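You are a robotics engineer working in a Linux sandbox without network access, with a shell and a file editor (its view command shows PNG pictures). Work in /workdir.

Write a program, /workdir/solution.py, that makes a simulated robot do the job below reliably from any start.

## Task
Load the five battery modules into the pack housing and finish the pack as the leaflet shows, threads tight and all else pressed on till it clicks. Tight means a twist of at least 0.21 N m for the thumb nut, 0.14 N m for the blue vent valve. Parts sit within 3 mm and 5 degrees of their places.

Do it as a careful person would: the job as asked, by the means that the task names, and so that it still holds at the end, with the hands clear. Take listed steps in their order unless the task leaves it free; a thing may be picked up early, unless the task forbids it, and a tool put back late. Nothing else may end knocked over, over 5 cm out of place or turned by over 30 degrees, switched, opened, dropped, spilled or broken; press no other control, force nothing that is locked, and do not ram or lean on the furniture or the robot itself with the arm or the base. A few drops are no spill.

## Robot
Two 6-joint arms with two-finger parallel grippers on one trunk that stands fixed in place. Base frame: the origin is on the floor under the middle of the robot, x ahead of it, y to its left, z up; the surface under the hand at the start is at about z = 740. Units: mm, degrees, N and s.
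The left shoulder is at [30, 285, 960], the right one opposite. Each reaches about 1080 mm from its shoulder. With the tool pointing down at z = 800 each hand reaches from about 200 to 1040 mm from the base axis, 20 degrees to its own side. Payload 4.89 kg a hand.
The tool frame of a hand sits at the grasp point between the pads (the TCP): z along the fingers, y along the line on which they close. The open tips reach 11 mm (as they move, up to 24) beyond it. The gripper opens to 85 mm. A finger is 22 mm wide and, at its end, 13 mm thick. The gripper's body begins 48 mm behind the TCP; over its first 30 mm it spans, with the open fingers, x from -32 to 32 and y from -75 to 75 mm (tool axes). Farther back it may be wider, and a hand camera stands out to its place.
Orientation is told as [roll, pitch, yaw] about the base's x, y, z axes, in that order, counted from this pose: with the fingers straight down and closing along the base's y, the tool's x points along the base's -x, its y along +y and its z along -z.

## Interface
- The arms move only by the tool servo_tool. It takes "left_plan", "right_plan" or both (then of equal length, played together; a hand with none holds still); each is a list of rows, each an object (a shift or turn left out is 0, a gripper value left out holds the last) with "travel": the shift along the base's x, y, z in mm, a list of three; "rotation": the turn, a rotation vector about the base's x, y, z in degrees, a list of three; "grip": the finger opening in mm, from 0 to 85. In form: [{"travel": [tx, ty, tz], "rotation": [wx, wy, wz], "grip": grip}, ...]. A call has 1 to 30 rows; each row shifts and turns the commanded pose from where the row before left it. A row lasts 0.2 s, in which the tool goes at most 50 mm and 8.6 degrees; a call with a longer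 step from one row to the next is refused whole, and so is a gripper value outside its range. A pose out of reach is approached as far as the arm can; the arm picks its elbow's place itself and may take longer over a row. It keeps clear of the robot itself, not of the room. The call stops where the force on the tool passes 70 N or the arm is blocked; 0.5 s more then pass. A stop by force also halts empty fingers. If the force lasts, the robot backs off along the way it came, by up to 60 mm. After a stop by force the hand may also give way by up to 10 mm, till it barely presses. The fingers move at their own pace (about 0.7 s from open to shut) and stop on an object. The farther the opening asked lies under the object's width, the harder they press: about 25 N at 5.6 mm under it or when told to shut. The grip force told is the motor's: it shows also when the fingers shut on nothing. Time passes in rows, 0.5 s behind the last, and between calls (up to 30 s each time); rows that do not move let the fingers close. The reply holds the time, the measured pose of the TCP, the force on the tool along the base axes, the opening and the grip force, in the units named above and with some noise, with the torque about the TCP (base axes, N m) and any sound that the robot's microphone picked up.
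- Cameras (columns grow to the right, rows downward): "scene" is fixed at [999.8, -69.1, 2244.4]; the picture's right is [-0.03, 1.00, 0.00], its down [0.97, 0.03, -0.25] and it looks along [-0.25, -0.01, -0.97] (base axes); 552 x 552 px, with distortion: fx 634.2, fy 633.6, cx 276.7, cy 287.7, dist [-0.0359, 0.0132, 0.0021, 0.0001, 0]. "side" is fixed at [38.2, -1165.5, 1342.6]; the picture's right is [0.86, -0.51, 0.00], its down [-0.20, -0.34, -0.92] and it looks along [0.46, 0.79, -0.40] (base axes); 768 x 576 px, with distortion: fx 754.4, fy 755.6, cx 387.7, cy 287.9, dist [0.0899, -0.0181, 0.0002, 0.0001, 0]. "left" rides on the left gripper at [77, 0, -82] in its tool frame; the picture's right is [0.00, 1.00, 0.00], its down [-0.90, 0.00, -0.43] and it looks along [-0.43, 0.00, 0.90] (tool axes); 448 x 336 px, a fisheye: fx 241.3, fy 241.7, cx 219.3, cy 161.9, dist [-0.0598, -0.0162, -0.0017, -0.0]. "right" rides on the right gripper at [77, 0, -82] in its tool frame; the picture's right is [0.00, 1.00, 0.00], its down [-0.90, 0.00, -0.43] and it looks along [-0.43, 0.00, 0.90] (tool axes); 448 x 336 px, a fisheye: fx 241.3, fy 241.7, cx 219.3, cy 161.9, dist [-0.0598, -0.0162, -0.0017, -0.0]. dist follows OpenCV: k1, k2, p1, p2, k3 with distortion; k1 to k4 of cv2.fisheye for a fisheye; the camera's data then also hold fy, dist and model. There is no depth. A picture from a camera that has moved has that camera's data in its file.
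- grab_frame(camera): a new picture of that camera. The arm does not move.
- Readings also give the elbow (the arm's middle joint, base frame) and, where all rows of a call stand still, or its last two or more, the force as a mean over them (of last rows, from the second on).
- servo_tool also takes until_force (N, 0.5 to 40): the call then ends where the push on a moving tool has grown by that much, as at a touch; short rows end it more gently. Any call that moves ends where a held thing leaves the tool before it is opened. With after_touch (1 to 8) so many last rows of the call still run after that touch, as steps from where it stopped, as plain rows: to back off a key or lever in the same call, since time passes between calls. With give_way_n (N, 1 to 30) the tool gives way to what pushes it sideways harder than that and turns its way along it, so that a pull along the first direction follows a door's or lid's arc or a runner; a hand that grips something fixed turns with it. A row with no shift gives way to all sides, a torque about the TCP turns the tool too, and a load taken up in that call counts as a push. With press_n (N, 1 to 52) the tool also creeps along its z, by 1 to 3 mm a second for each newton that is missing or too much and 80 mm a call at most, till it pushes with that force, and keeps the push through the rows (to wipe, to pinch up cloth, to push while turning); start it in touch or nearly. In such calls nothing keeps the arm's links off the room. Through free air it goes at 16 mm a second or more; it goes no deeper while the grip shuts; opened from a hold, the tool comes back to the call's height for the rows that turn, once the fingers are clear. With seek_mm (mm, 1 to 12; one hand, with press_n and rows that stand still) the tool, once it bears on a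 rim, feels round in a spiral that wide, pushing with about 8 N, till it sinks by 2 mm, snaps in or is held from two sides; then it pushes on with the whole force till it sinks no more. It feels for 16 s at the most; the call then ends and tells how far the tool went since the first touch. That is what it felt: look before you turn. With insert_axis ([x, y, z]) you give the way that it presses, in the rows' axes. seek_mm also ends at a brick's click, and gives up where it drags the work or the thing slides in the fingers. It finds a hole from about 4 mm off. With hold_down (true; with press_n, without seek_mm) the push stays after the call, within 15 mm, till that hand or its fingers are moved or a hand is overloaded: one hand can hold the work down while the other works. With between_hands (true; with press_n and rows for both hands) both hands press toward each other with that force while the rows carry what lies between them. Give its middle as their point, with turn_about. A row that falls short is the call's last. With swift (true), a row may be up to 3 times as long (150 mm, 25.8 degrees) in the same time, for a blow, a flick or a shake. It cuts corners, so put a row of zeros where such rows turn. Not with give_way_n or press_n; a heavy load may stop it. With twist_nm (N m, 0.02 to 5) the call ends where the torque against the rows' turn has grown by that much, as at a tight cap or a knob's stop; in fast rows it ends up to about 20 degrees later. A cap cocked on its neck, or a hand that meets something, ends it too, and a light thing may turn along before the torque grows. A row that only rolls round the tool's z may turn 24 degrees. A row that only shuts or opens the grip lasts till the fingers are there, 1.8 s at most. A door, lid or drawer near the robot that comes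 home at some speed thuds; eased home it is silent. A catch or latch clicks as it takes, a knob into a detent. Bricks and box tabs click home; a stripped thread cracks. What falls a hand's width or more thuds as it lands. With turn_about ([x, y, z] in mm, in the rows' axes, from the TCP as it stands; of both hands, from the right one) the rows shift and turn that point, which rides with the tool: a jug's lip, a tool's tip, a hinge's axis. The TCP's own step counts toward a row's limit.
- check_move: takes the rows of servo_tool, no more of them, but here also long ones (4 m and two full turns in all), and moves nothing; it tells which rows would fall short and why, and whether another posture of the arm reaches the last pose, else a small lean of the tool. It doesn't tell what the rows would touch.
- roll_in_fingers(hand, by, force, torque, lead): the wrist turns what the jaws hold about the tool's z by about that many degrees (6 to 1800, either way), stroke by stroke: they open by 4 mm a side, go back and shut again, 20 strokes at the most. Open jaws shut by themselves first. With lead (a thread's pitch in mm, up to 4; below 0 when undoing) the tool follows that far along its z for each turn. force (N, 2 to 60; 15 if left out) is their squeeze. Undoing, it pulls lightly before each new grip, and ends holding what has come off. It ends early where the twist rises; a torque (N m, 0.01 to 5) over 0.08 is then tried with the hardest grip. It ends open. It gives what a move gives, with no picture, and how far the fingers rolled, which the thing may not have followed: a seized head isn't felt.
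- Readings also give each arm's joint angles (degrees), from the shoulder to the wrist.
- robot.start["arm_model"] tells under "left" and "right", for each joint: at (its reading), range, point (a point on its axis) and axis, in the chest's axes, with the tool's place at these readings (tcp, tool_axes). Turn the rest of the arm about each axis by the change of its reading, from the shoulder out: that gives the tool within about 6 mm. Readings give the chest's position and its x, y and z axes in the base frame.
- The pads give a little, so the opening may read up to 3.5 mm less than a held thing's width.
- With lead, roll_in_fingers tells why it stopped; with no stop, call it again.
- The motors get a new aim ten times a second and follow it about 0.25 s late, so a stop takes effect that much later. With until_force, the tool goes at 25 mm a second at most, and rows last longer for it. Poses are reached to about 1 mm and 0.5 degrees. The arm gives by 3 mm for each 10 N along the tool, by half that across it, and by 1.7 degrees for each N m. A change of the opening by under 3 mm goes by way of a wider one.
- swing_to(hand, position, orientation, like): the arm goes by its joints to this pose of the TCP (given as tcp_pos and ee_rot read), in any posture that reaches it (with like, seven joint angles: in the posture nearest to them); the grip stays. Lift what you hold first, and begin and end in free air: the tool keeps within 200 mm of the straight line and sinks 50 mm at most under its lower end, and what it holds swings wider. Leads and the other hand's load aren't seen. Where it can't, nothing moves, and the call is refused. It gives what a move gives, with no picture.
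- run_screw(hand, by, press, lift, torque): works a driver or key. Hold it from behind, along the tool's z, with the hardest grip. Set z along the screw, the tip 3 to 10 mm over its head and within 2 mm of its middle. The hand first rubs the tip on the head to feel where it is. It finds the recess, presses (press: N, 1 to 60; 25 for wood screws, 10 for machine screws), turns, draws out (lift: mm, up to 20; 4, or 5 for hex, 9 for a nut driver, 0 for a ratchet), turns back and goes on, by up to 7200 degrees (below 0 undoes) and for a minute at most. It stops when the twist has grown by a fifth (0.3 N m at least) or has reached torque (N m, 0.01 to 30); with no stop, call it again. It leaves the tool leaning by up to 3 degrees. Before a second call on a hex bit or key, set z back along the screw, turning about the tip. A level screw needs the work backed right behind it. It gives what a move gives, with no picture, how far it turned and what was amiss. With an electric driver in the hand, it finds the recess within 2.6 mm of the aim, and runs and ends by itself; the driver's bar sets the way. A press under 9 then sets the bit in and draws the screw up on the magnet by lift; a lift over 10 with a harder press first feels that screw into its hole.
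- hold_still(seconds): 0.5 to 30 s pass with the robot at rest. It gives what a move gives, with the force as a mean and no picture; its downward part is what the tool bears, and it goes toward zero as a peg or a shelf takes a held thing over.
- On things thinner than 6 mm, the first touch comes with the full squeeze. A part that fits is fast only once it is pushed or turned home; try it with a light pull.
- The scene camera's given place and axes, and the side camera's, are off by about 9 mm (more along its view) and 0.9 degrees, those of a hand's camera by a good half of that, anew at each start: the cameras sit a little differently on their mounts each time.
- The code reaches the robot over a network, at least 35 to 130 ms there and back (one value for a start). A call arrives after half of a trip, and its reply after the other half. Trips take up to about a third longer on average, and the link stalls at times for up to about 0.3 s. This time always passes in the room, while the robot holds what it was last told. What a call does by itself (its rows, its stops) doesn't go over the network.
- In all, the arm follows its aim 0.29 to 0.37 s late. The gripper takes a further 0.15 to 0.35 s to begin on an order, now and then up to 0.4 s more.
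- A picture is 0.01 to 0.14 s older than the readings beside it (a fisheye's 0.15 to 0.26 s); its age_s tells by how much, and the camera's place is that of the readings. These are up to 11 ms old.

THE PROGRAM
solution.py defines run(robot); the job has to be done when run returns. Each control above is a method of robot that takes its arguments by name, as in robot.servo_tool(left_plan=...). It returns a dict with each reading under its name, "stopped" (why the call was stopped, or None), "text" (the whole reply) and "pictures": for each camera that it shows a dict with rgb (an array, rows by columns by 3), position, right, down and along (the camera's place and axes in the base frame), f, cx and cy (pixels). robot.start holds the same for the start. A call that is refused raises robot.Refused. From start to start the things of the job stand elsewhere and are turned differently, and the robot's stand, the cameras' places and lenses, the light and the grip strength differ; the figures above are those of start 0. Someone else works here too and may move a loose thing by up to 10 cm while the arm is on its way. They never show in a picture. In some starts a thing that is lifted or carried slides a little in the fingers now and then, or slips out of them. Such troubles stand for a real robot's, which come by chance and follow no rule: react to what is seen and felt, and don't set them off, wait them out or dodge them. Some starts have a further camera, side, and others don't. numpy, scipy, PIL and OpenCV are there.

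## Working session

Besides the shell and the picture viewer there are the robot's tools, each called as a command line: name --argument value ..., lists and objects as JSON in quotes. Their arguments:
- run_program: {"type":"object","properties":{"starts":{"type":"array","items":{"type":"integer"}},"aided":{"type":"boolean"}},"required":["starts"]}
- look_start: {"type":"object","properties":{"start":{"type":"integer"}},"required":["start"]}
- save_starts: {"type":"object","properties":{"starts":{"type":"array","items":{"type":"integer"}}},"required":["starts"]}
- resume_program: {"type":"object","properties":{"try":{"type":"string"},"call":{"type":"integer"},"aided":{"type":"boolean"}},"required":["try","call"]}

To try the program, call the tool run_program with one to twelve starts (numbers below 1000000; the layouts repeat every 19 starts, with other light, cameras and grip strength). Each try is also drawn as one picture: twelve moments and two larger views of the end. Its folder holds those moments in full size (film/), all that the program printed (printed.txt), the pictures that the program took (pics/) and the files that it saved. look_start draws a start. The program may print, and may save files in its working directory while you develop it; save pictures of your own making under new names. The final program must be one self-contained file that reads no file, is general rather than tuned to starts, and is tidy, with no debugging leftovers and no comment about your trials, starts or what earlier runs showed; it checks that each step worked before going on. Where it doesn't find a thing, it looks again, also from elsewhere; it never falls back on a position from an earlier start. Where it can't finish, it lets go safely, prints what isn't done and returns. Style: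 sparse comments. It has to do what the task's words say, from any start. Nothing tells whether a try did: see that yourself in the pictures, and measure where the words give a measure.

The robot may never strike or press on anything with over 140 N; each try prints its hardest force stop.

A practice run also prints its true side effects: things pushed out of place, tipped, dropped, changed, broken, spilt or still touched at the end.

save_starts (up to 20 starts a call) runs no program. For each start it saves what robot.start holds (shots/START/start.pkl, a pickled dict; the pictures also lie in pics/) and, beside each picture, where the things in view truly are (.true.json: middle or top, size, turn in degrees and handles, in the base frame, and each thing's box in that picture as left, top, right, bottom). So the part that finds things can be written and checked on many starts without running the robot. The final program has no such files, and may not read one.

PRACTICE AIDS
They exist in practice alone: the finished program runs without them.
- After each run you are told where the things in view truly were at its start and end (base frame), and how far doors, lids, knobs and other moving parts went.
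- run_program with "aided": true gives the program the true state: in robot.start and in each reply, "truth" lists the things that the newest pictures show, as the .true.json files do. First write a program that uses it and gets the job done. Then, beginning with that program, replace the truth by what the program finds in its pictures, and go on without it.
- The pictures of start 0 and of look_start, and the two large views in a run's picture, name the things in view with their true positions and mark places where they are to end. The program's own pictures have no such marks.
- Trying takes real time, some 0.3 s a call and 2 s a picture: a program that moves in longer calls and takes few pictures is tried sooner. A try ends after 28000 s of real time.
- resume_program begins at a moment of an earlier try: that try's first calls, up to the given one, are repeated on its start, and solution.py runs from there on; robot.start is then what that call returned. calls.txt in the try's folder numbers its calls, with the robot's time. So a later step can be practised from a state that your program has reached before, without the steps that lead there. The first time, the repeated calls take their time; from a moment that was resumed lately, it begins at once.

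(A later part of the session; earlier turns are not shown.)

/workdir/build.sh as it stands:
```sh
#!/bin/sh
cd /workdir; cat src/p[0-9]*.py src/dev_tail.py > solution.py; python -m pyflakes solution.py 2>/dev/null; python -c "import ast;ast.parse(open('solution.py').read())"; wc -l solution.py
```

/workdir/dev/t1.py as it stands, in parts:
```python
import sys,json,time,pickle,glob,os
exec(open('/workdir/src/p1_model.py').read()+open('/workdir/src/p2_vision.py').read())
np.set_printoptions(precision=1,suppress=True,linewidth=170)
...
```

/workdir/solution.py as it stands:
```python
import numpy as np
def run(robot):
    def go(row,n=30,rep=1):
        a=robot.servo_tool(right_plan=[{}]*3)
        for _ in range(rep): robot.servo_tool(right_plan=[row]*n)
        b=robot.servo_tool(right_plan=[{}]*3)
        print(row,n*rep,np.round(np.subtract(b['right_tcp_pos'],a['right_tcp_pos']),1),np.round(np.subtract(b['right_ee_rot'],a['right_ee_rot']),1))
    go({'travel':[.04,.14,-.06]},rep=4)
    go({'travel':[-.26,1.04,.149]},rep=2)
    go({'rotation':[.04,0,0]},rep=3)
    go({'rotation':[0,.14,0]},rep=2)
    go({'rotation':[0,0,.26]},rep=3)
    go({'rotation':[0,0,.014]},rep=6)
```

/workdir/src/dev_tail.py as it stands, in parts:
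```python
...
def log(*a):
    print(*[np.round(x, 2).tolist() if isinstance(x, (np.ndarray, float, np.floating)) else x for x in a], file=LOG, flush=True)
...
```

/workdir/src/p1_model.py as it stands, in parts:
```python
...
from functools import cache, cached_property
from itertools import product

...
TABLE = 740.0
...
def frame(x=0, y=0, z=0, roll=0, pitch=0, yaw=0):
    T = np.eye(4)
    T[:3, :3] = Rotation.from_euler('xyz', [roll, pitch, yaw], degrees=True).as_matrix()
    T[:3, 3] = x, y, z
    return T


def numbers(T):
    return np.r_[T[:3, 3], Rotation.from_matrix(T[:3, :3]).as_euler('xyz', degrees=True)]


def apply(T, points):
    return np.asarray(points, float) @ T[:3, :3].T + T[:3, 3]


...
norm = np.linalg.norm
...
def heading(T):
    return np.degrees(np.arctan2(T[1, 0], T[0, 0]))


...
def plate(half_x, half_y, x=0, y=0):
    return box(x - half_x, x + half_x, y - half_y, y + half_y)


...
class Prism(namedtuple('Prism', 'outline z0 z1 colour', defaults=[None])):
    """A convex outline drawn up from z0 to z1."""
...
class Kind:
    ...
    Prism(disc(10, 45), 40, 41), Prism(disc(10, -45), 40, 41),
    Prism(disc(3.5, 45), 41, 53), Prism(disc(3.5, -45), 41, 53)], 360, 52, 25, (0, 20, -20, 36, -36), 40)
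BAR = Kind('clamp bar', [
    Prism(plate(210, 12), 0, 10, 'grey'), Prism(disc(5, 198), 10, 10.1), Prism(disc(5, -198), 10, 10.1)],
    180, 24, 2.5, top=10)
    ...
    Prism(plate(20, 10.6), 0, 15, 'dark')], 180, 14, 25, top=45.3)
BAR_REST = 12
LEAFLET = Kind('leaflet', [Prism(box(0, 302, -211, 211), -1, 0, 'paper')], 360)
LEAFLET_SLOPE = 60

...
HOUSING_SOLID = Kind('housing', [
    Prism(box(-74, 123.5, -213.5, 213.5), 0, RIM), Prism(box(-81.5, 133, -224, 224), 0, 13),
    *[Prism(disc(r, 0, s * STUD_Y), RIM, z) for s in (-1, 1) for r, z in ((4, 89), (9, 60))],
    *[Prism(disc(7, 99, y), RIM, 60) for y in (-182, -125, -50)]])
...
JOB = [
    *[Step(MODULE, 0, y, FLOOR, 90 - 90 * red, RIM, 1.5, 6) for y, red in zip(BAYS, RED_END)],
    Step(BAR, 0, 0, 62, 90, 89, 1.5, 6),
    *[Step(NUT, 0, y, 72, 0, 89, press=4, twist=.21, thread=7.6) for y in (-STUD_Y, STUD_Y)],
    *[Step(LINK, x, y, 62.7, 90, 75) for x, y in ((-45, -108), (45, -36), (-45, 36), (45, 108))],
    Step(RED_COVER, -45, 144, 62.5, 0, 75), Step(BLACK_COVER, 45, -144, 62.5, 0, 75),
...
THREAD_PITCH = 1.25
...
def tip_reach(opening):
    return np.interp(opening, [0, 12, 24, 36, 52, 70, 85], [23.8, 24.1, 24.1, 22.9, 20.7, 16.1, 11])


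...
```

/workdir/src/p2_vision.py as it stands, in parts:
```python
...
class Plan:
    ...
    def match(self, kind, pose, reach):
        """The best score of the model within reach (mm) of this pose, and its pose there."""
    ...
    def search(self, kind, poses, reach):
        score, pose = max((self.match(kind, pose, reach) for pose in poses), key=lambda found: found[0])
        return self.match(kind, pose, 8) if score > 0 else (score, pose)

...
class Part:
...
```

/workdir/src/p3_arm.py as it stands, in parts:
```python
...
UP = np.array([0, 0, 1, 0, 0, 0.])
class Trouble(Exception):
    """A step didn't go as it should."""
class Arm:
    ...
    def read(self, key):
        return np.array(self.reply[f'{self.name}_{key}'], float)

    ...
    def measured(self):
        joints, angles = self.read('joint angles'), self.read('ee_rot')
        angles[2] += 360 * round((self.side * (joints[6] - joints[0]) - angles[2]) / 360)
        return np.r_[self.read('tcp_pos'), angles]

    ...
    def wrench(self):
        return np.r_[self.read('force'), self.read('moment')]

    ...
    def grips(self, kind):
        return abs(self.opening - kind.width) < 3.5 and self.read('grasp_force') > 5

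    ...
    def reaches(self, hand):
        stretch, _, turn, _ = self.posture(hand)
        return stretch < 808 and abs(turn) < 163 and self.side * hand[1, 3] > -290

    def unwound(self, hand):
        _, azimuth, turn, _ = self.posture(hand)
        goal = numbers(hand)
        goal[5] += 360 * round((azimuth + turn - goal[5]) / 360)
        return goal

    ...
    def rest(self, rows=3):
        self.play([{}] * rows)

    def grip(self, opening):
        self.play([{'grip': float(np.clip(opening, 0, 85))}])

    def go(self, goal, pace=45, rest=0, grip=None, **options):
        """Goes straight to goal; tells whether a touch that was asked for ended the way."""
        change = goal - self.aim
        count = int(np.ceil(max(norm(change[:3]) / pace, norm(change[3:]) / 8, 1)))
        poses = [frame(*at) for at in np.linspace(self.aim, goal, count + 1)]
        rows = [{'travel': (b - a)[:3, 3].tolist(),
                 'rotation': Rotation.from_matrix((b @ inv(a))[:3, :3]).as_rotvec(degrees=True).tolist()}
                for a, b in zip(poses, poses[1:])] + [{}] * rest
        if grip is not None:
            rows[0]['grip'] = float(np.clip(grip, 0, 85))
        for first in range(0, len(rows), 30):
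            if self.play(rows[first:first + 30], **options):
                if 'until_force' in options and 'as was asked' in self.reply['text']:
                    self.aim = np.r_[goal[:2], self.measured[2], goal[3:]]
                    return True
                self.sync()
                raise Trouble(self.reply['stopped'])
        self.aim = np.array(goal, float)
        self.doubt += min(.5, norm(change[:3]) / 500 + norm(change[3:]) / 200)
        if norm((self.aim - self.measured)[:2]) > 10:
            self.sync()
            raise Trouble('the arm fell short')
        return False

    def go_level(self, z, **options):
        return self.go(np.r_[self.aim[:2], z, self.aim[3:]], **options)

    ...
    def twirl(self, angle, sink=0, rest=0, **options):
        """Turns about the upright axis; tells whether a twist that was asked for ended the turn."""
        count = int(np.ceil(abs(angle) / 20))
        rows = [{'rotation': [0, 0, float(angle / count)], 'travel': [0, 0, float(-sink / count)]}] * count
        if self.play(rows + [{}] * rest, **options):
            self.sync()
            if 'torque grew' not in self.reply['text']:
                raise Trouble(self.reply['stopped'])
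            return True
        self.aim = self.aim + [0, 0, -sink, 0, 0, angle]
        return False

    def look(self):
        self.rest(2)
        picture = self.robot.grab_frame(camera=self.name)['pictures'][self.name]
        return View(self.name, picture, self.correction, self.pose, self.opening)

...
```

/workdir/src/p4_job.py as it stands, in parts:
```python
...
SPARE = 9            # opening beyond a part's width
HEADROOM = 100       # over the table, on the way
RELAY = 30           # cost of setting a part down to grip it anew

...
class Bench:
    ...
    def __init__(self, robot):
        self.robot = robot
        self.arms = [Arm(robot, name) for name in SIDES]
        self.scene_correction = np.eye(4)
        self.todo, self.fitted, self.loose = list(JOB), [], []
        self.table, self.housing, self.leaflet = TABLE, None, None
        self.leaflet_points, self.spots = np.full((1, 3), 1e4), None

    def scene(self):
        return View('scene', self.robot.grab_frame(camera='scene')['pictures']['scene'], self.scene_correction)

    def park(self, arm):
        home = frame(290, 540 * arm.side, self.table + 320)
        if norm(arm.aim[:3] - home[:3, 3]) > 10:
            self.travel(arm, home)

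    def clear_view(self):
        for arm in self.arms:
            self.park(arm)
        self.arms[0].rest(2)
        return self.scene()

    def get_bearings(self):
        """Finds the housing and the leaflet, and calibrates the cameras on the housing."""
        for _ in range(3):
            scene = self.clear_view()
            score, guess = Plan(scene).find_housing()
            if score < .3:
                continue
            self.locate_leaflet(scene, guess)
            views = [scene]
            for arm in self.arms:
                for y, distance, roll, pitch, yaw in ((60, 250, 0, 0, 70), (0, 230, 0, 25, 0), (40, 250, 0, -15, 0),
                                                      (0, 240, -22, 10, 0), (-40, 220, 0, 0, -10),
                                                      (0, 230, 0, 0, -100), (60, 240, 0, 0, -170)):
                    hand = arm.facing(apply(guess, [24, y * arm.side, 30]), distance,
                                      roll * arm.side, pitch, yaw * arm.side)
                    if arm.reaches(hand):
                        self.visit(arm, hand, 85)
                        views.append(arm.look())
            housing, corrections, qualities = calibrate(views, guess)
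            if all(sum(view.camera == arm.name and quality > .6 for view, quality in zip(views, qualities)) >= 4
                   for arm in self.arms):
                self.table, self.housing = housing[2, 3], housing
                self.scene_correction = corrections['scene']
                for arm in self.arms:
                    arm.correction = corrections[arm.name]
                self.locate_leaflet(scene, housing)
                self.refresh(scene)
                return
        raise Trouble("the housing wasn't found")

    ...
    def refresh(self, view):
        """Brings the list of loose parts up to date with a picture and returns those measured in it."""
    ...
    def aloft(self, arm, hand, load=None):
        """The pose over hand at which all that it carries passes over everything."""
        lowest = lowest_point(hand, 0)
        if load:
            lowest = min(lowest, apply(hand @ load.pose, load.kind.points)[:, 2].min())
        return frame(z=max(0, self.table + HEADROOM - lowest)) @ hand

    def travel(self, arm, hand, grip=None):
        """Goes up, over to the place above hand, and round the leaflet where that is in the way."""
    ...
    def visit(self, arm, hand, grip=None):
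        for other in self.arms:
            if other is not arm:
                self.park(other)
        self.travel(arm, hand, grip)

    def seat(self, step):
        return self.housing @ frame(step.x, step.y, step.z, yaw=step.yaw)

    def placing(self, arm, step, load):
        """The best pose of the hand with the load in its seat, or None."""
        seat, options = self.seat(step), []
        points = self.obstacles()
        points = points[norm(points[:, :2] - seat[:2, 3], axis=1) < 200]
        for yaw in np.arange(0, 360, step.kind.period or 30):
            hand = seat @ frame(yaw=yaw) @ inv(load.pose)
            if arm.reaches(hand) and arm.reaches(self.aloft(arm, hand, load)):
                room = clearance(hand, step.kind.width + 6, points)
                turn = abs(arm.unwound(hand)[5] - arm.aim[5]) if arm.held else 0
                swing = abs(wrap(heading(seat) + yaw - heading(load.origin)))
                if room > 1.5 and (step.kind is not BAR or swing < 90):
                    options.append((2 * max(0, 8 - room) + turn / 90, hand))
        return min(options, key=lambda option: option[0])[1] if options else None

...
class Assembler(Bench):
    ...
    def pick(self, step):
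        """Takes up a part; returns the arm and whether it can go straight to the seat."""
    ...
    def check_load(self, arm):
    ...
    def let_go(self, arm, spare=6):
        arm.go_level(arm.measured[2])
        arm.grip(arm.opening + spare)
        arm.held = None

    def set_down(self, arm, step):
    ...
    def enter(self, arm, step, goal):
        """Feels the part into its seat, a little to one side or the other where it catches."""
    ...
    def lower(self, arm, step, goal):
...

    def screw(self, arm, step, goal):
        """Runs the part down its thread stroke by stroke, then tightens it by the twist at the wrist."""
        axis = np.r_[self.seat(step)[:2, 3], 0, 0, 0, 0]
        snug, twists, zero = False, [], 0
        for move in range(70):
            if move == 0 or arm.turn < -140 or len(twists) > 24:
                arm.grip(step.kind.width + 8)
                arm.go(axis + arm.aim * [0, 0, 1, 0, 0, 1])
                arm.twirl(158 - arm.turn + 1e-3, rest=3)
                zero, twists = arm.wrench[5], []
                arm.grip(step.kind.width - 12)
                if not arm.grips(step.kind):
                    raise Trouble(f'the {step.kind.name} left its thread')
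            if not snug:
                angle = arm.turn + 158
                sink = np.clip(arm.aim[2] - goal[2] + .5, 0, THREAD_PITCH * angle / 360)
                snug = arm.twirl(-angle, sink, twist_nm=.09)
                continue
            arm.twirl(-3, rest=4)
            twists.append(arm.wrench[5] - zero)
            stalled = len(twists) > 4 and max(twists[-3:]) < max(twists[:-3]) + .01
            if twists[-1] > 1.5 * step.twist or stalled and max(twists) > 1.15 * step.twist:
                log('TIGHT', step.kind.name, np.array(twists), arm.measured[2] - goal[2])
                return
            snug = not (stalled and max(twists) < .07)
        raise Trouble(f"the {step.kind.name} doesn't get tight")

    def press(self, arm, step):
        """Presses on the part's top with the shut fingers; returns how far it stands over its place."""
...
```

View /workdir/pics/a.png

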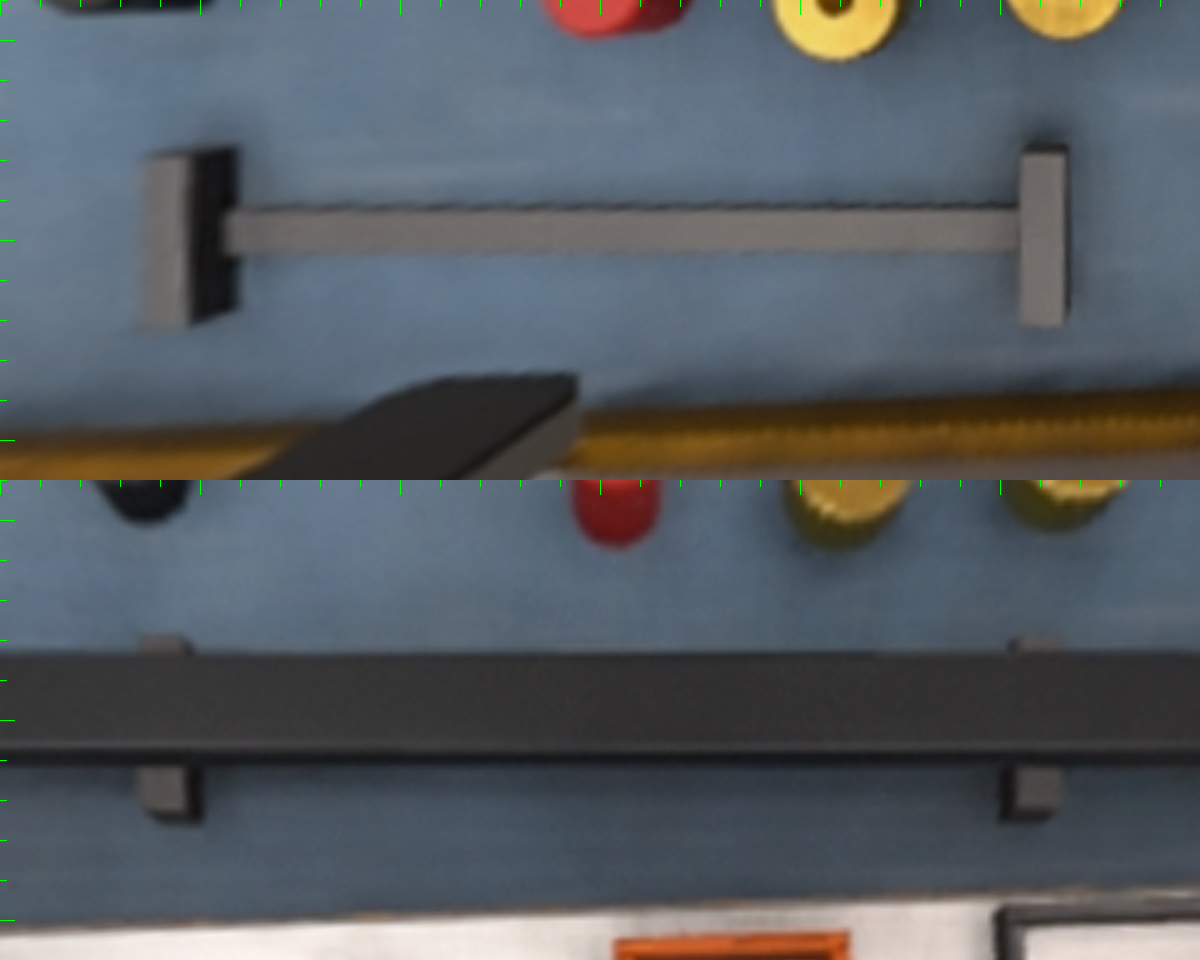

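```bash
cd /workdir; python - <<'E'
import re
def sub(f,a,b):
    s=open(f).read(); assert s.count(a)==1,(f,a,s.count(a)); open(f,'w').write(s.replace(a,b))
m,v,a,j='src/p1_model.py','src/p2_vision.py','src/p3_arm.py','src/p4_job.py'
sub(m,'(0, 20, -20, 36, -36), 40)','(0, 22, -22, 36, -36), 40)')
sub(m,'BAR_REST = 12\n','''BAR_REST = 12
STAND = Kind('stand', [Prism(plate(110, 8), 0, 4), *[Prism(plate(8, 25, x), 0, BAR_REST) for x in (-110, 110)]])
''')
sub(a,'''        poses = [frame(*at) for at in np.linspace(self.aim, goal, count + 1)]
''','''        poses = [frame(*at[:3].round(1), *at[3:]) for at in np.linspace(self.aim, goal, count + 1)]
''')
sub(a,'''        rows = [{'rotation': [0, 0, float(angle / count)], 'travel': [0, 0, float(-sink / count)]}] * count
''','''        levels = np.linspace(self.aim[2], self.aim[2] - sink, count + 1).round(1)
        rows = [{'rotation': [0, 0, float(angle / count)], 'travel': [0, 0, float(z)]} for z in np.diff(levels)]
''')
sub(a,"count = int(np.ceil(abs(angle) / 20))","count = int(abs(angle) / 20) + 1")
sub(j,'''        self.todo, self.fitted, self.loose = list(JOB), [], []
''','''        self.todo, self.fixed, self.loose = list(JOB), [], []
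''')
s=open(j).read().replace('self.fitted','self.fixed').replace("[Part(HOUSING_SOLID, self.housing), self.leaflet, *self.fixed]","[self.leaflet, *self.fixed]")
s=s.replace('''        parts = [Part(HOUSING_SOLID, self.housing), *self.fixed, *self.loose]
        return np.vstack([self.leaflet_points] + [part.points for part in parts if part is not but])''','''        return np.vstack([self.leaflet_points] + [part.points for part in self.fixed + self.loose if part is not but])''')
s=s.replace('''                self.refresh(scene)
                return
''','''                self.fixed.append(Part(HOUSING_SOLID, housing))
                self.refresh(scene)
                self.search(BAR)
                bar = max((part for part in self.loose if part.kind is BAR), key=lambda part: part.trust)
                self.stand = Part(STAND, frame(*bar.xy, self.table, yaw=heading(bar.pose)))
                return
''')
s=s.replace("self.table, self.housing, self.leaflet = TABLE, None, None","self.table, self.housing, self.leaflet, self.stand = TABLE, None, None, None")
s=s.replace("if room > 1.5 and (step.kind","if room > (.5 if arm.held else 2) and (step.kind")
s=s[:s.index('    def screw(')]+'''    def press(self, arm, step, height=0):
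        """Presses on the part's top with the shut fingers; returns how far it stands over its place."""
        top = np.r_[apply(self.seat(step), [0, 0, step.kind.top + tip_reach(0)]), 0, 0, arm.aim[5]]
        arm.go_level(top[2] + 22, pace=15)
        arm.grip(0)
        arm.go(top + (10 + height) * UP, pace=10)
        for force in (step.press,) if step.thread else (step.press, 1.8 * step.press):
            arm.go(top - (3 + force / 2.2) * UP, pace=2.5, rest=2, until_force=force)
            height = arm.measured[2] - top[2]
            log('PRESS', step.kind.name, height, arm.wrench[2])
            if height < 1.3:
                break
        arm.go_level(top[2] + 22, pace=15)
        return height

    def straddle(self, arm, step, height):
        """Lowers the open fingers round a threaded part that stands so far over its place."""
        goal = apply(self.seat(step), [0, 0, height + step.kind.tips + tip_reach(step.kind.width)])
        arm.grip(step.kind.width + 8)
        if arm.go(np.r_[goal, 0, 0, arm.aim[5]], pace=5, until_force=6):
            raise Trouble(f'the fingers met something by the {step.kind.name}')

    def wind_back(self, arm, step):
        arm.grip(step.kind.width + 8)
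        arm.go(np.r_[self.seat(step)[:2, 3], arm.aim[2], 0, 0, arm.aim[5]])
        arm.twirl(WIND - arm.turn, rest=1)
        arm.grip(step.kind.width - 12)
        if not arm.grips(step.kind):
            raise Trouble(f'the {step.kind.name} left its thread')

    def run_down(self, arm, step):
        """Turns a part down its thread till it is about to bear; returns how far it stands over its place."""
        height = step.thread
        for gap in (1.6, .7, .7, .7):
            self.straddle(arm, step, height)
            angle = (height - gap) / THREAD_PITCH * 360
            while angle > 10:
                self.wind_back(arm, step)
                stroke = min(angle, 2 * WIND)
                angle = 0 if arm.twirl(-stroke, THREAD_PITCH * stroke / 360, twist_nm=.12) else angle - stroke
            self.let_go(arm)
            height = self.press(arm, step, height)
            if height < 1.5 or height > step.thread + 2:
                break
        return height

    def tighten(self, step):
        """Turns on in small steps till the twist at the wrist is well over what is asked, or the pads slip there."""
        above = self.seat(step) @ frame(z=60)
        arm = min(self.arms, key=lambda arm: (not arm.reaches(self.aloft(arm, above)),
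                                              norm(arm.aim[:2] - above[:2, 3])))
        if norm(arm.aim[:2] - above[:2, 3]) > 10:
            self.visit(arm, above)
        self.straddle(arm, step, 0)
        self.wind_back(arm, step)
        twists = []
        for _ in range(80):
            if arm.turn < 20 - WIND:
                self.wind_back(arm, step)
            if max(twists[-2:], default=0) < .05 and len(twists) != 1:
                twists = []
                if not arm.twirl(-WIND - arm.turn, twist_nm=.09):
                    continue
            arm.twirl(-3.5, rest=4)
            twists.append(arm.wrench[5])
            slipping = len(twists) > 14 and max(twists[-12:]) < max(twists[:-12]) + .02
            if np.mean(twists[-2:]) > 1.5 * step.twist or slipping and sorted(twists)[-2] > 1.1 * step.twist:
                break
        else:
            raise Trouble(f"the {step.kind.name} doesn't get tight")
        log('TIGHT', step.kind.name, np.array(twists))
        self.let_go(arm)
        if abs(self.press(arm, step)) > 1.8:
            raise Trouble(f"the {step.kind.name} is tight before its seat")

    def install(self, step):
        for _ in range(3):
            arm, direct = self.pick(step)
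            hand = self.placing(arm, step, arm.held) if direct else None
            if hand is not None:
                break
            self.set_down(arm, step)
        else:
            raise Trouble(f"the {step.kind.name} can't be brought to its seat")
        goal = arm.unwound(hand)
        self.visit(arm, hand)
        self.check_load(arm)
        self.enter(arm, step, goal)
        self.lower(arm, step, goal)
        load, held_at = arm.held, arm.measured
        self.let_go(arm)
        height = self.run_down(arm, step) if step.thread else self.press(arm, step)
        if height > 1.8:
            arm.grip(step.kind.width + SPARE)
            arm.go(held_at + 22 * UP)
            arm.go(held_at, pace=4, until_force=5)
            arm.grip(step.kind.width - 12)
            arm.held = load
        if abs(height) > 1.8:
            raise Trouble(f"the {step.kind.name} doesn't sit in its place")

    def recover(self, step):
        """Empties the hands safely."""
        for arm in self.arms:
            if arm.held:
                arm.rest(2)
                if arm.grips(arm.held.kind):
                    self.set_down(arm, step)
                else:
                    log('DROP', arm.held.kind.name, numbers(arm.pose @ arm.held.pose))
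                    arm.held = None
                    self.travel(arm, arm.pose, 85)
                    arm.look()
                    self.refresh(self.clear_view())

    def insist(self, action, step):
        for _ in range(6):
            try:
                self.recover(step)
                return action(step)
            except Trouble as trouble:
                print(f'Trying again: {trouble}.')
                log('TROUBLE', trouble)
        raise Trouble(f'the {step.kind.name} failed too often')

    def work(self):
        self.get_bearings()
        for kind, steps in groupby(JOB, lambda step: step.kind):
            steps = list(steps)
            for step in steps:
                self.insist(self.install, step)
                self.fixed.append(Part(kind, self.seat(step)))
                self.todo.remove(step)
            if kind is BAR:
                self.fixed.append(self.stand)
            # One nut tightened alone would lever the bar's other end up, so all are run down first.
            for step in reversed(steps):
                if step.twist:
                    self.insist(self.tighten, step)


def run(robot):
    assembler = Assembler(robot)
    try:
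        assembler.work()
    except (Trouble, robot.Refused) as trouble:
        print(f'Giving up: {trouble}.')
        assembler.recover(assembler.todo[0])
    for arm in assembler.arms:
        assembler.park(arm)
    assembler.scene()
    print('Not done: ' + ', '.join(step.kind.name for step in assembler.todo) if assembler.todo else 'The pack is done.')
'''
s=s.replace("RELAY = 30 ","WIND = 158           # the wrist turns this far to either side\nRELAY = 30 ")
open(j,'w').write(s)
sub(m,'from itertools import product','from itertools import groupby, product')
E
./build.sh
```

```text
1343 solution.py
```

run_program --starts '[1,2,5,6,9,12]' --aided true

```text
start 1: the program ran to its end; ended at 1502 s after 842 calls; force stops 0; side effects: none; picture: runs/017_start1/film.png
truly, at the start (base frame, mm): small battery module middle [526.0, 408.0, 766.0], turned -8.0 degrees; small battery module middle [724.0, 404.0, 766.0], turned 8.0 degrees; small battery module middle [629.0, 379.0, 766.0], turned -3.0 degrees; small battery module middle [482.0, -289.0, 766.0], turned -20.0 degrees; small battery module middle [597.0, -278.0, 766.0], turned 8.0 degrees; black clamp bar middle [714.0, 80.0, 757.0], turned -88.0 degrees; thumb nut middle [776.0, 199.0, 749.0], turned 65.0 degrees; thumb nut middle [773.0, 144.0, 749.0], turned -174.0 degrees; orange busbar link middle [712.0, -202.0, 750.0], turned -175.0 degrees; orange busbar link middle [722.0, -290.0, 750.0], turned -114.0 degrees; orange busbar link middle [898.0, -252.0, 750.0], turned -3.0 degrees; orange busbar link middle [866.0, -170.0, 750.0], turned -10.0 degrees; red pole cover middle [777.0, 87.0, 751.0], turned -148.0 degrees; black pole cover middle [787.0, -36.0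, 751.0], turned -112.0 degrees; yellow coolant cap middle [892.0, 346.0, 751.0], turned -78.0 degrees; yellow coolant cap middle [825.0, 400.0, 751.0], turned 177.0 degrees
truly, at the end (base frame, mm): small battery module middle [535.0, 70.0, 788.0], turned -90.0 degrees; small battery module middle [535.0, 214.0, 788.0], turned -90.0 degrees; small battery module middle [534.0, 142.0, 788.0], turned 90.0 degrees; small battery module middle [535.0, -2.0, 788.0], turned 90.0 degrees; small battery module middle [536.0, -74.0, 788.0], turned -90.0 degrees; black clamp bar middle [534.0, 71.0, 807.0], turned -90.0 degrees; thumb nut middle [535.0, 268.0, 821.0], turned -76.0 degrees; thumb nut middle [535.0, -128.0, 821.0], turned -173.0 degrees; orange busbar link middle [490.0, -38.0, 813.0], turned 90.0 degrees; orange busbar link middle [580.0, 34.0, 813.0], turned -90.0 degrees; orange busbar link middle [490.0, 106.0, 813.0], turned -90.0 degrees; orange busbar link middle [580.0, 178.0, 813.0], turned -90.0 degrees; red pole cover middle [490.0, 214.0, 814.0], turned -88.0 degrees; black pole cover middle [580.0, -74.0, 814.0], turned -112.0 degrees; yellow coolant cap middle [634.0, -55.0, 794.0], turned -80.0 degrees; yellow coolant cap middle [634.0, -112.0, 795.0], turned 178.0 degrees
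Trying again: the link wasn't where it had been seen.
The pack is done.
real 1471 cpu 84

start 2: the program ran to its end; ended at 1601 s after 949 calls; force stops 0; side effects: none; picture: runs/017_start2/film.png
truly, at the start (base frame, mm): small battery module middle [479.0, 313.0, 766.0], turned -17.0 degrees; small battery module middle [614.0, 317.0, 766.0], turned -150.0 degrees; small battery module middle [723.0, 376.0, 766.0], turned -9.0 degrees; small battery module middle [503.0, -344.0, 766.0], turned -176.0 degrees; small battery module middle [598.0, -364.0, 766.0], turned 4.0 degrees; black clamp bar middle [710.0, -30.0, 757.0], turned -90.0 degrees; thumb nut middle [825.0, 37.0, 749.0], turned -119.0 degrees; thumb nut middle [900.0, 185.0, 749.0], turned 77.0 degrees; orange busbar link middle [722.0, -307.0, 750.0], turned -161.0 degrees; orange busbar link middle [444.0, -425.0, 750.0], turned -87.0 degrees; orange busbar link middle [723.0, -448.0, 750.0], turned 106.0 degrees; orange busbar link middle [783.0, -194.0, 750.0], turned 114.0 degrees; red pole cover middle [828.0, -101.0, 751.0], turned -35.0 degrees; black pole cover middle [766.0, 38.0, 751.0], turned 27.0 degrees; yellow coolant cap middle [848.0, 142.0, 751.0], turned -20.0 degrees; yellow coolant cap middle [836.0, 231.0, 751.0], turned 103.0 degrees
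truly, at the end (base frame, mm): small battery module middle [536.0, -30.0, 788.0], turned -90.0 degrees; small battery module middle [534.0, 114.0, 788.0], turned -90.0 degrees; small battery module middle [535.0, 42.0, 788.0], turned 90.0 degrees; small battery module middle [536.0, -102.0, 788.0], turned 90.0 degrees; small battery module middle [535.0, -173.0, 788.0], turned -90.0 degrees; black clamp bar middle [534.0, -30.0, 807.0], turned -90.0 degrees; thumb nut middle [535.0, -228.0, 821.0], turned -116.0 degrees; thumb nut middle [535.0, 168.0, 821.0], turned -58.0 degrees; orange busbar link middle [580.0, 78.0, 813.0], turned -90.0 degrees; orange busbar link middle [490.0, -138.0, 813.0], turned -91.0 degrees; orange busbar link middle [490.0, 6.0, 813.0], turned 90.0 degrees; orange busbar link middle [580.0, -66.0, 813.0], turned 90.0 degrees; red pole cover middle [490.0, 114.0, 814.0], turned -36.0 degrees; black pole cover middle [580.0, -174.0, 814.0], turned 30.0 degrees; yellow coolant cap middle [634.0, -155.0, 795.0], turned -21.0 degrees; yellow coolant cap middle [634.0, -212.0, 794.0], turned 105.0 degrees
Trying again: the module slid in the fingers.
Trying again: the module slid in the fingers.
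Trying again: the module slid in the fingers.
Trying again: the link wasn't where it had been seen.
The pack is done.
real 1608 cpu 88

start 5: the program ran to its end; ended at 1552 s after 890 calls; force stops 0; side effects: none; picture: runs/017_start5/film.png
truly, at the start (base frame, mm): small battery module middle [524.0, 403.0, 766.0], turned -4.0 degrees; small battery module middle [628.0, 391.0, 766.0], turned -4.0 degrees; small battery module middle [718.0, 394.0, 766.0], turned -162.0 degrees; small battery module middle [543.0, -273.0, 766.0], turned 6.0 degrees; small battery module middle [620.0, -267.0, 766.0], turned 1.0 degrees; black clamp bar middle [765.0, 54.0, 757.0], turned -91.0 degrees; thumb nut middle [818.0, 323.0, 749.0], turned -150.0 degrees; thumb nut middle [828.0, 252.0, 749.0], turned 39.0 degrees; orange busbar link middle [853.0, -371.0, 750.0], turned -17.0 degrees; orange busbar link middle [759.0, -385.0, 750.0], turned -114.0 degrees; orange busbar link middle [820.0, -268.0, 750.0], turned -63.0 degrees; orange busbar link middle [844.0, 11.0, 750.0], turned -65.0 degrees; red pole cover middle [823.0, 124.0, 751.0], turned -91.0 degrees; black pole cover middle [745.0, -260.0, 751.0], turned 124.0 degrees; yellow coolant cap middle [487.0, 247.0, 751.0], turned 11.0 degrees; yellow coolant cap middle [767.0, 494.0, 751.0], turned -163.0 degrees
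truly, at the end (base frame, mm): small battery module middle [586.0, -74.0, 788.0], turned -90.0 degrees; small battery module middle [585.0, -2.0, 788.0], turned 90.0 degrees; small battery module middle [584.0, 214.0, 788.0], turned -90.0 degrees; small battery module middle [585.0, 142.0, 788.0], turned 90.0 degrees; small battery module middle [585.0, 70.0, 788.0], turned -90.0 degrees; black clamp bar middle [584.0, 71.0, 807.0], turned -90.0 degrees; thumb nut middle [585.0, 268.0, 821.0], turned 77.0 degrees; thumb nut middle [585.0, -128.0, 821.0], turned 39.0 degrees; orange busbar link middle [630.0, 34.0, 813.0], turned -90.0 degrees; orange busbar link middle [630.0, 178.0, 813.0], turned -90.0 degrees; orange busbar link middle [540.0, 106.0, 813.0], turned -90.0 degrees; orange busbar link middle [540.0, -38.0, 813.0], turned -90.0 degrees; red pole cover middle [540.0, 214.0, 814.0], turned -143.0 degrees; black pole cover middle [630.0, -74.0, 814.0], turned 124.0 degrees; yellow coolant cap middle [684.0, -55.0, 794.0], turned 11.0 degrees; yellow coolant cap middle [684.0, -112.0, 794.0], turned 179.0 degrees
Trying again: the module slid in the fingers.
Trying again: the red pole cover slid in the fingers.
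Trying again: the coolant cap slid in the fingers.
The pack is done.
real 1466 cpu 90

start 6: the program ran to its end; ended at 1861 s after 1139 calls; force stops 0; side effects: none; picture: runs/017_start6/film.png
truly, at the start (base frame, mm): small battery module middle [436.0, 275.0, 766.0], turned 88.0 degrees; small battery module middle [461.0, 416.0, 766.0], turned 160.0 degrees; small battery module middle [600.0, 359.0, 766.0], turned 178.0 degrees; small battery module middle [512.0, -386.0, 766.0], turned 86.0 degrees; small battery module middle [535.0, -298.0, 766.0], turned 79.0 degrees; black clamp bar middle [670.0, 12.0, 757.0], turned -91.0 degrees; thumb nut middle [699.0, 299.0, 749.0], turned 40.0 degrees; thumb nut middle [751.0, -14.0, 749.0], turned -57.0 degrees; orange busbar link middle [815.0, -399.0, 750.0], turned 51.0 degrees; orange busbar link middle [692.0, -445.0, 750.0], turned 43.0 degrees; orange busbar link middle [827.0, -281.0, 750.0], turned 42.0 degrees; orange busbar link middle [744.0, -192.0, 750.0], turned -88.0 degrees; red pole cover middle [741.0, 74.0, 751.0], turned 168.0 degrees; black pole cover middle [763.0, -95.0, 751.0], turned 9.0 degrees; yellow coolant cap middle [768.0, 348.0, 751.0], turned -63.0 degrees; yellow coolant cap middle [725.0, 143.0, 751.0], turned -19.0 degrees
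truly, at the end (base frame, mm): small battery module middle [485.0, 164.0, 788.0], turned -90.0 degrees; small battery module middle [485.0, -124.0, 788.0], turned -90.0 degrees; small battery module middle [486.0, 93.0, 788.0], turned 90.0 degrees; small battery module middle [486.0, -52.0, 788.0], turned 90.0 degrees; small battery module middle [486.0, 20.0, 788.0], turned -90.0 degrees; black clamp bar middle [484.0, 21.0, 807.0], turned -90.0 degrees; thumb nut middle [485.0, 218.0, 821.0], turned 168.0 degrees; thumb nut middle [485.0, -178.0, 821.0], turned -56.0 degrees; orange busbar link middle [530.0, 128.0, 813.0], turned 90.0 degrees; orange busbar link middle [440.0, -88.0, 813.0], turned 90.0 degrees; orange busbar link middle [440.0, 56.0, 813.0], turned 90.0 degrees; orange busbar link middle [530.0, -16.0, 813.0], turned -90.0 degrees; red pole cover middle [440.0, 164.0, 814.0], turned 43.0 degrees; black pole cover middle [530.0, -124.0, 814.0], turned 8.0 degrees; yellow coolant cap middle [584.0, -105.0, 794.0], turned -63.0 degrees; yellow coolant cap middle [584.0, -162.0, 794.0], turned -19.0 degrees
Trying again: the module doesn't go into its seat.
Trying again: the module doesn't go into its seat.
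Trying again: the module doesn't go into its seat.
Trying again: the red pole cover slid in the fingers.
Trying again: the red pole cover slid in the fingers.
Trying again: the red pole cover slid in the fingers.
Trying again: the service plug wasn't where it had been seen.
The pack is done.
real 1935 cpu 109

start 9: the program ran to its end; ended at 1892 s after 719 calls; force stops 0; side effects: none; picture: runs/017_start9/film.png
truly, at the start (base frame, mm): small battery module middle [485.0, 263.0, 766.0], turned -152.0 degrees; small battery module middle [576.0, 299.0, 766.0], turned 0.0 degrees; small battery module middle [659.0, 330.0, 766.0], turned -165.0 degrees; small battery module middle [474.0, -371.0, 766.0], turned 1.0 degrees; small battery module middle [548.0, -366.0, 766.0], turned -1.0 degrees; black clamp bar middle [712.0, -20.0, 757.0], turned -89.0 degrees; thumb nut middle [752.0, 269.0, 749.0], turned 167.0 degrees; thumb nut middle [779.0, -38.0, 749.0], turned 155.0 degrees; orange busbar link middle [433.0, -203.0, 750.0], turned 101.0 degrees; orange busbar link middle [603.0, -492.0, 750.0], turned 21.0 degrees; orange busbar link middle [796.0, -306.0, 750.0], turned 86.0 degrees; orange busbar link middle [632.0, -338.0, 750.0], turned -51.0 degrees; red pole cover middle [678.0, 449.0, 751.0], turned 68.0 degrees; black pole cover middle [783.0, -182.0, 751.0], turned 168.0 degrees; yellow coolant cap middle [801.0, 201.0, 751.0], turned -50.0 degrees; yellow coolant cap middle [775.0, 19.0, 751.0], turned 61.0 degrees
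truly, at the end (base frame, mm): small battery module middle [535.0, -174.0, 788.0], turned -90.0 degrees; small battery module middle [535.0, -102.0, 788.0], turned 90.0 degrees; small battery module middle [535.0, -30.0, 788.0], turned -90.0 degrees; small battery module middle [534.0, 114.0, 788.0], turned -90.0 degrees; small battery module middle [535.0, 42.0, 788.0], turned 90.0 degrees; black clamp bar middle [534.0, -30.0, 807.0], turned -90.0 degrees; thumb nut middle [535.0, 168.0, 821.0], turned 47.0 degrees; thumb nut middle [535.0, -228.0, 821.0], turned 141.0 degrees; orange busbar link middle [433.0, -203.0, 750.0], turned 101.0 degrees; orange busbar link middle [490.0, -138.0, 813.0], turned 90.0 degrees; orange busbar link middle [490.0, 6.0, 813.0], turned 90.0 degrees; orange busbar link middle [580.0, -66.0, 813.0], turned -90.0 degrees; red pole cover middle [678.0, 449.0, 751.0], turned 68.0 degrees; black pole cover middle [783.0, -182.0, 751.0], turned 168.0 degrees; yellow coolant cap middle [801.0, 201.0, 751.0], turned -50.0 degrees; yellow coolant cap middle [775.0, 19.0, 751.0], turned 61.0 degrees
Trying again: the fingers met something over the module.
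Trying again: the link wasn't seen from close by.
Trying again: the link wasn't seen from close by.
Trying again: the link wasn't seen from close by.
Trying again: the link wasn't seen from close by.
Trying again: the link wasn't seen from close by.
Trying again: the link wasn't seen from close by.
Giving up: the link failed too often.
Not done: link, red pole cover, black pole cover, coolant cap, coolant cap, vent valve, controller, service plug
real 2393 cpu 860

start 12: the program ran to its end; ended at 1664 s after 967 calls; force stops 0; side effects: none; picture: runs/017_start12/film.png
truly, at the start (base frame, mm): small battery module middle [577.0, 407.0, 766.0], turned 2.0 degrees; small battery module middle [671.0, 440.0, 766.0], turned -13.0 degrees; small battery module middle [764.0, 415.0, 766.0], turned 3.0 degrees; small battery module middle [564.0, -269.0, 766.0], turned 5.0 degrees; small battery module middle [714.0, -307.0, 766.0], turned 14.0 degrees; black clamp bar middle [810.0, 70.0, 757.0], turned -90.0 degrees; thumb nut middle [866.0, 98.0, 749.0], turned -100.0 degrees; thumb nut middle [882.0, -26.0, 749.0], turned -44.0 degrees; orange busbar link middle [660.0, -191.0, 750.0], turned -24.0 degrees; orange busbar link middle [817.0, -235.0, 750.0], turned -127.0 degrees; orange busbar link middle [1022.0, -191.0, 750.0], turned -53.0 degrees; orange busbar link middle [870.0, -116.0, 750.0], turned -89.0 degrees; red pole cover middle [869.0, 47.0, 751.0], turned -90.0 degrees; black pole cover middle [870.0, 177.0, 751.0], turned -64.0 degrees; yellow coolant cap middle [873.0, 306.0, 751.0], turned 178.0 degrees; yellow coolant cap middle [949.0, 392.0, 751.0], turned -21.0 degrees
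truly, at the end (base frame, mm): small battery module middle [635.0, -74.0, 788.0], turned -90.0 degrees; small battery module middle [636.0, 70.0, 788.0], turned -90.0 degrees; small battery module middle [635.0, 142.0, 788.0], turned 90.0 degrees; small battery module middle [635.0, -2.0, 788.0], turned 90.0 degrees; small battery module middle [635.0, 214.0, 788.0], turned -90.0 degrees; black clamp bar middle [634.0, 70.0, 807.0], turned -90.0 degrees; thumb nut middle [635.0, -128.0, 821.0], turned -99.0 degrees; thumb nut middle [635.0, 268.0, 821.0], turned 154.0 degrees; orange busbar link middle [590.0, 106.0, 813.0], turned -90.0 degrees; orange busbar link middle [590.0, -38.0, 813.0], turned -90.0 degrees; orange busbar link middle [680.0, 178.0, 813.0], turned 90.0 degrees; orange busbar link middle [680.0, 34.0, 813.0], turned -90.0 degrees; red pole cover middle [590.0, 214.0, 814.0], turned -119.0 degrees; black pole cover middle [680.0, -74.0, 814.0], turned -65.0 degrees; yellow coolant cap middle [734.0, -112.0, 795.0], turned 178.0 degrees; yellow coolant cap middle [734.0, -55.0, 795.0], turned -22.0 degrees
Trying again: stopped in row 2 (right hand): the held thing left the tool; the commanded pose is now the measured one.
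Trying again: stopped in row 3 (left hand): the held thing left the tool; the commanded pose is now the measured one.
Trying again: the module slid in the fingers.
Trying again: stopped in row 4 (right hand): the held thing left the tool; the commanded pose is now the measured one.
Trying again: the red pole cover slid in the fingers.
The pack is done.
real 1799 cpu 110
```

View /workdir/runs/017_start12/film.png

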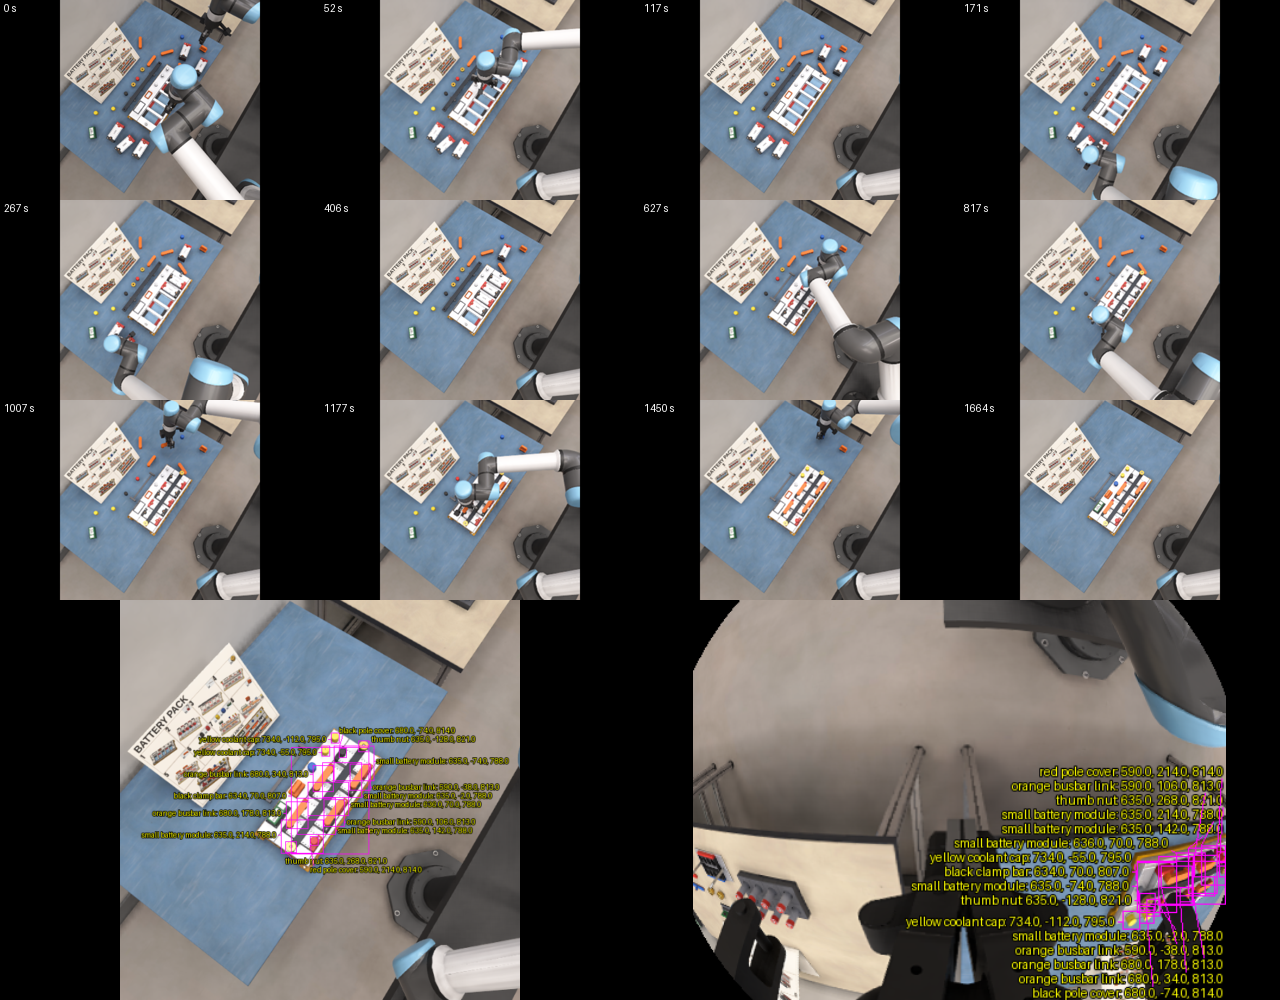

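```bash
cd /workdir; grep -h 'TIGHT' runs/017_*/log.txt | cut -c1-220; for s in 1 2 5; do grep -h 'PRESS \(thumb\|vent\)' runs/017_start$s/log.txt | awk '{printf "%s:%s ",$2,$4}'; echo; done; python - <<'E'
import glob,re,collections,numpy as np
P=collections.defaultdict(list);L=collections.defaultdict(list)
for f in glob.glob('runs/017_*/log.txt'):
    for l in open(f):
        m=re.match(r'PRESS (.*) (\S+) (\S+)$',l)
        if m: P[m[1]].append(float(m[2]))
        m=re.match(r'LOWER (.*) (\S+)$',l)
        if m: L[m[1]].append(float(m[2]))
for k in P: print(k,np.round(np.percentile(P[k],[0,25,50,75,100]),2),len(P[k]),'lower',np.round(np.percentile(L[k],[0,25,50,75,100]),1),len(L[k]))
E
```

```text
TIGHT thumb nut [0.16, 0.19, 0.21, 0.29, 0.3, 0.29, 0.24, 0.39, 0.33]
TIGHT thumb nut [0.11, 0.11, 0.06, 0.08, 0.14, 0.13, 0.07, 0.16, 0.14, 0.14, 0.12, 0.15, 0.15, 0.14, 0.22, 0.18, 0.15, 0.13, 0.11, 0.18, 0.19, 0.16, 0.15, 0.17, 0.2, 0.22, 0.2, 0.12, 0.21, 0.24, 0.21, 0.21, 0.19, 0.26, 0
TIGHT vent valve [0.11, 0.17, 0.18, 0.11, 0.21, 0.14, 0.29]
TIGHT thumb nut [0.01, 0.08, 0.03, 0.05, 0.1, 0.05, 0.12, 0.14, 0.13, 0.2, 0.2, 0.14, 0.16, 0.22, 0.23, 0.3, 0.28, 0.38]
TIGHT thumb nut [0.1, 0.11, 0.07, 0.06, 0.11, 0.08, 0.03, 0.08, 0.12, 0.01, 0.12, 0.16, 0.05, 0.12, 0.14, 0.06, 0.12, 0.14, 0.16, 0.11, 0.14, 0.16, 0.11, 0.16, 0.16, 0.11, -0.03, 0.14, 0.19, 0.13, 0.15, 0.15, 0.13, 0.24,
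TIGHT vent valve [0.11, 0.12, 0.1, 0.12, 0.23, 0.22]
TIGHT thumb nut [0.08, 0.1, 0.09, 0.12, 0.12, 0.24, 0.23, 0.29, 0.19, 0.22, 0.18, 0.12, 0.1, 0.09, 0.04, 0.19, 0.27, 0.29, 0.23, 0.16]
TIGHT thumb nut [0.05, 0.05, 0.09, 0.05, 0.04, 0.08, 0.07, 0.09, 0.05, 0.07, 0.07, 0.1, 0.09, 0.05, 0.05, 0.06, 0.08, 0.06, 0.08, 0.09, 0.1, 0.13, 0.1, 0.1, 0.09, 0.09, 0.17, 0.1, 0.12, 0.1, 0.13, 0.15, 0.1, 0.19, 0.16, 
TIGHT vent valve [0.19, 0.18, 0.39]
TIGHT thumb nut [0.05, 0.06, 0.09, 0.08, 0.09, 0.12, 0.12, 0.09, 0.04, 0.13, 0.18, 0.1, 0.06, 0.17, 0.23, 0.23, 0.33, 0.31]
TIGHT thumb nut [0.15, 0.14, 0.17, 0.19, 0.17, 0.14, 0.18, 0.18, 0.23, 0.17, 0.13, 0.11, 0.18, 0.21, 0.28, 0.26, 0.27, 0.3, 0.25, 0.26, 0.3, 0.54]
TIGHT vent valve [0.14, 0.16, 0.22, 0.25]
TIGHT thumb nut [0.02, 0.05, 0.04, 0.05, 0.09, 0.06, 0.05, 0.08, 0.08, 0.08, 0.12, 0.13, 0.12, 0.15, 0.15, 0.18, 0.23, 0.26, 0.21, 0.28, 0.21, 0.41, 0.35]
TIGHT thumb nut [0.07, 0.06, 0.06, 0.07, 0.07, 0.03, 0.07, 0.03, 0.05, 0.07, 0.03, 0.05, 0.04, 0.08, 0.1, 0.04, 0.09, 0.05, 0.06, 0.08, 0.04, 0.08, 0.1, 0.1, 0.11, 0.14, 0.08, 0.07, 0.11, 0.05, 0.09, 0.08, 0.03, 0.12, 0.
TIGHT vent valve [0.14, 0.12, 0.14, 0.15, 0.19, 0.58]
TIGHT thumb nut [0.09, 0.1, 0.16, 0.13, 0.12, 0.14, 0.14, 0.15, 0.16, 0.2, 0.2, 0.26, 0.31, 0.31, 0.4]
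TIGHT thumb nut [0.1, 0.09, 0.14, 0.12, 0.09, 0.06, 0.09, 0.09, 0.11, 0.12, 0.12, 0.17, 0.17, 0.11, 0.16, 0.15, 0.19, 0.19, 0.18, 0.15, 0.18, 0.18, 0.18, 0.21, 0.25, 0.2, 0.23, 0.3, 0.23, 0.41]
thumb:1.07 thumb:1.37 thumb:-0.83 thumb:-0.23 vent:1.17 vent:-0.73 
thumb:1.01 thumb:1.01 thumb:-0.59 thumb:-0.29 vent:0.81 vent:-0.99 
thumb:1.34 thumb:1.54 thumb:0.74 thumb:-0.56 thumb:-0.06 vent:1.04 vent:-0.66 
module [-0.53 -0.4  -0.32 -0.14  0.06] 30 lower [-0.3  0.   0.1  0.2 13.8] 33
clamp bar [-0.5  -0.42 -0.36 -0.28  0.16] 6 lower [0.  0.1 0.2 0.2 0.3] 6
thumb nut [-0.83 -0.28  0.6   1.17  1.66] 26 lower [-0.3 -0.2  0.   0.2  0.4] 12
link [-0.49 -0.16 -0.1   0.05  0.36] 23 lower [-0.4 -0.1  0.   0.2  3.8] 25
red pole cover [-0.59 -0.4  -0.36 -0.23 -0.23] 5 lower [-0.1  0.   0.   0.1  0.2] 5
black pole cover [-0.63 -0.49 -0.43 -0.2  -0.06] 5 lower [-1.3  0.   0.1  0.3  0.4] 5
coolant cap [0.11 0.34 1.21 1.37 1.57] 13 lower [1.  1.1 1.3 1.4 1.5] 10
vent valve [-0.99 -0.78  0.07  1.14  1.3 ] 10 lower [-0.2 -0.1 -0.1  0.   0. ] 5
controller [-0.43 -0.39 -0.33 -0.3  -0.16] 5 lower [-0.1  0.1  0.2  0.3  0.5] 5
service plug [-0.49 -0.4  -0.33 -0.26 -0.23] 5 lower [-0.8 -0.7 -0.2  0.1  1.7] 5
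```

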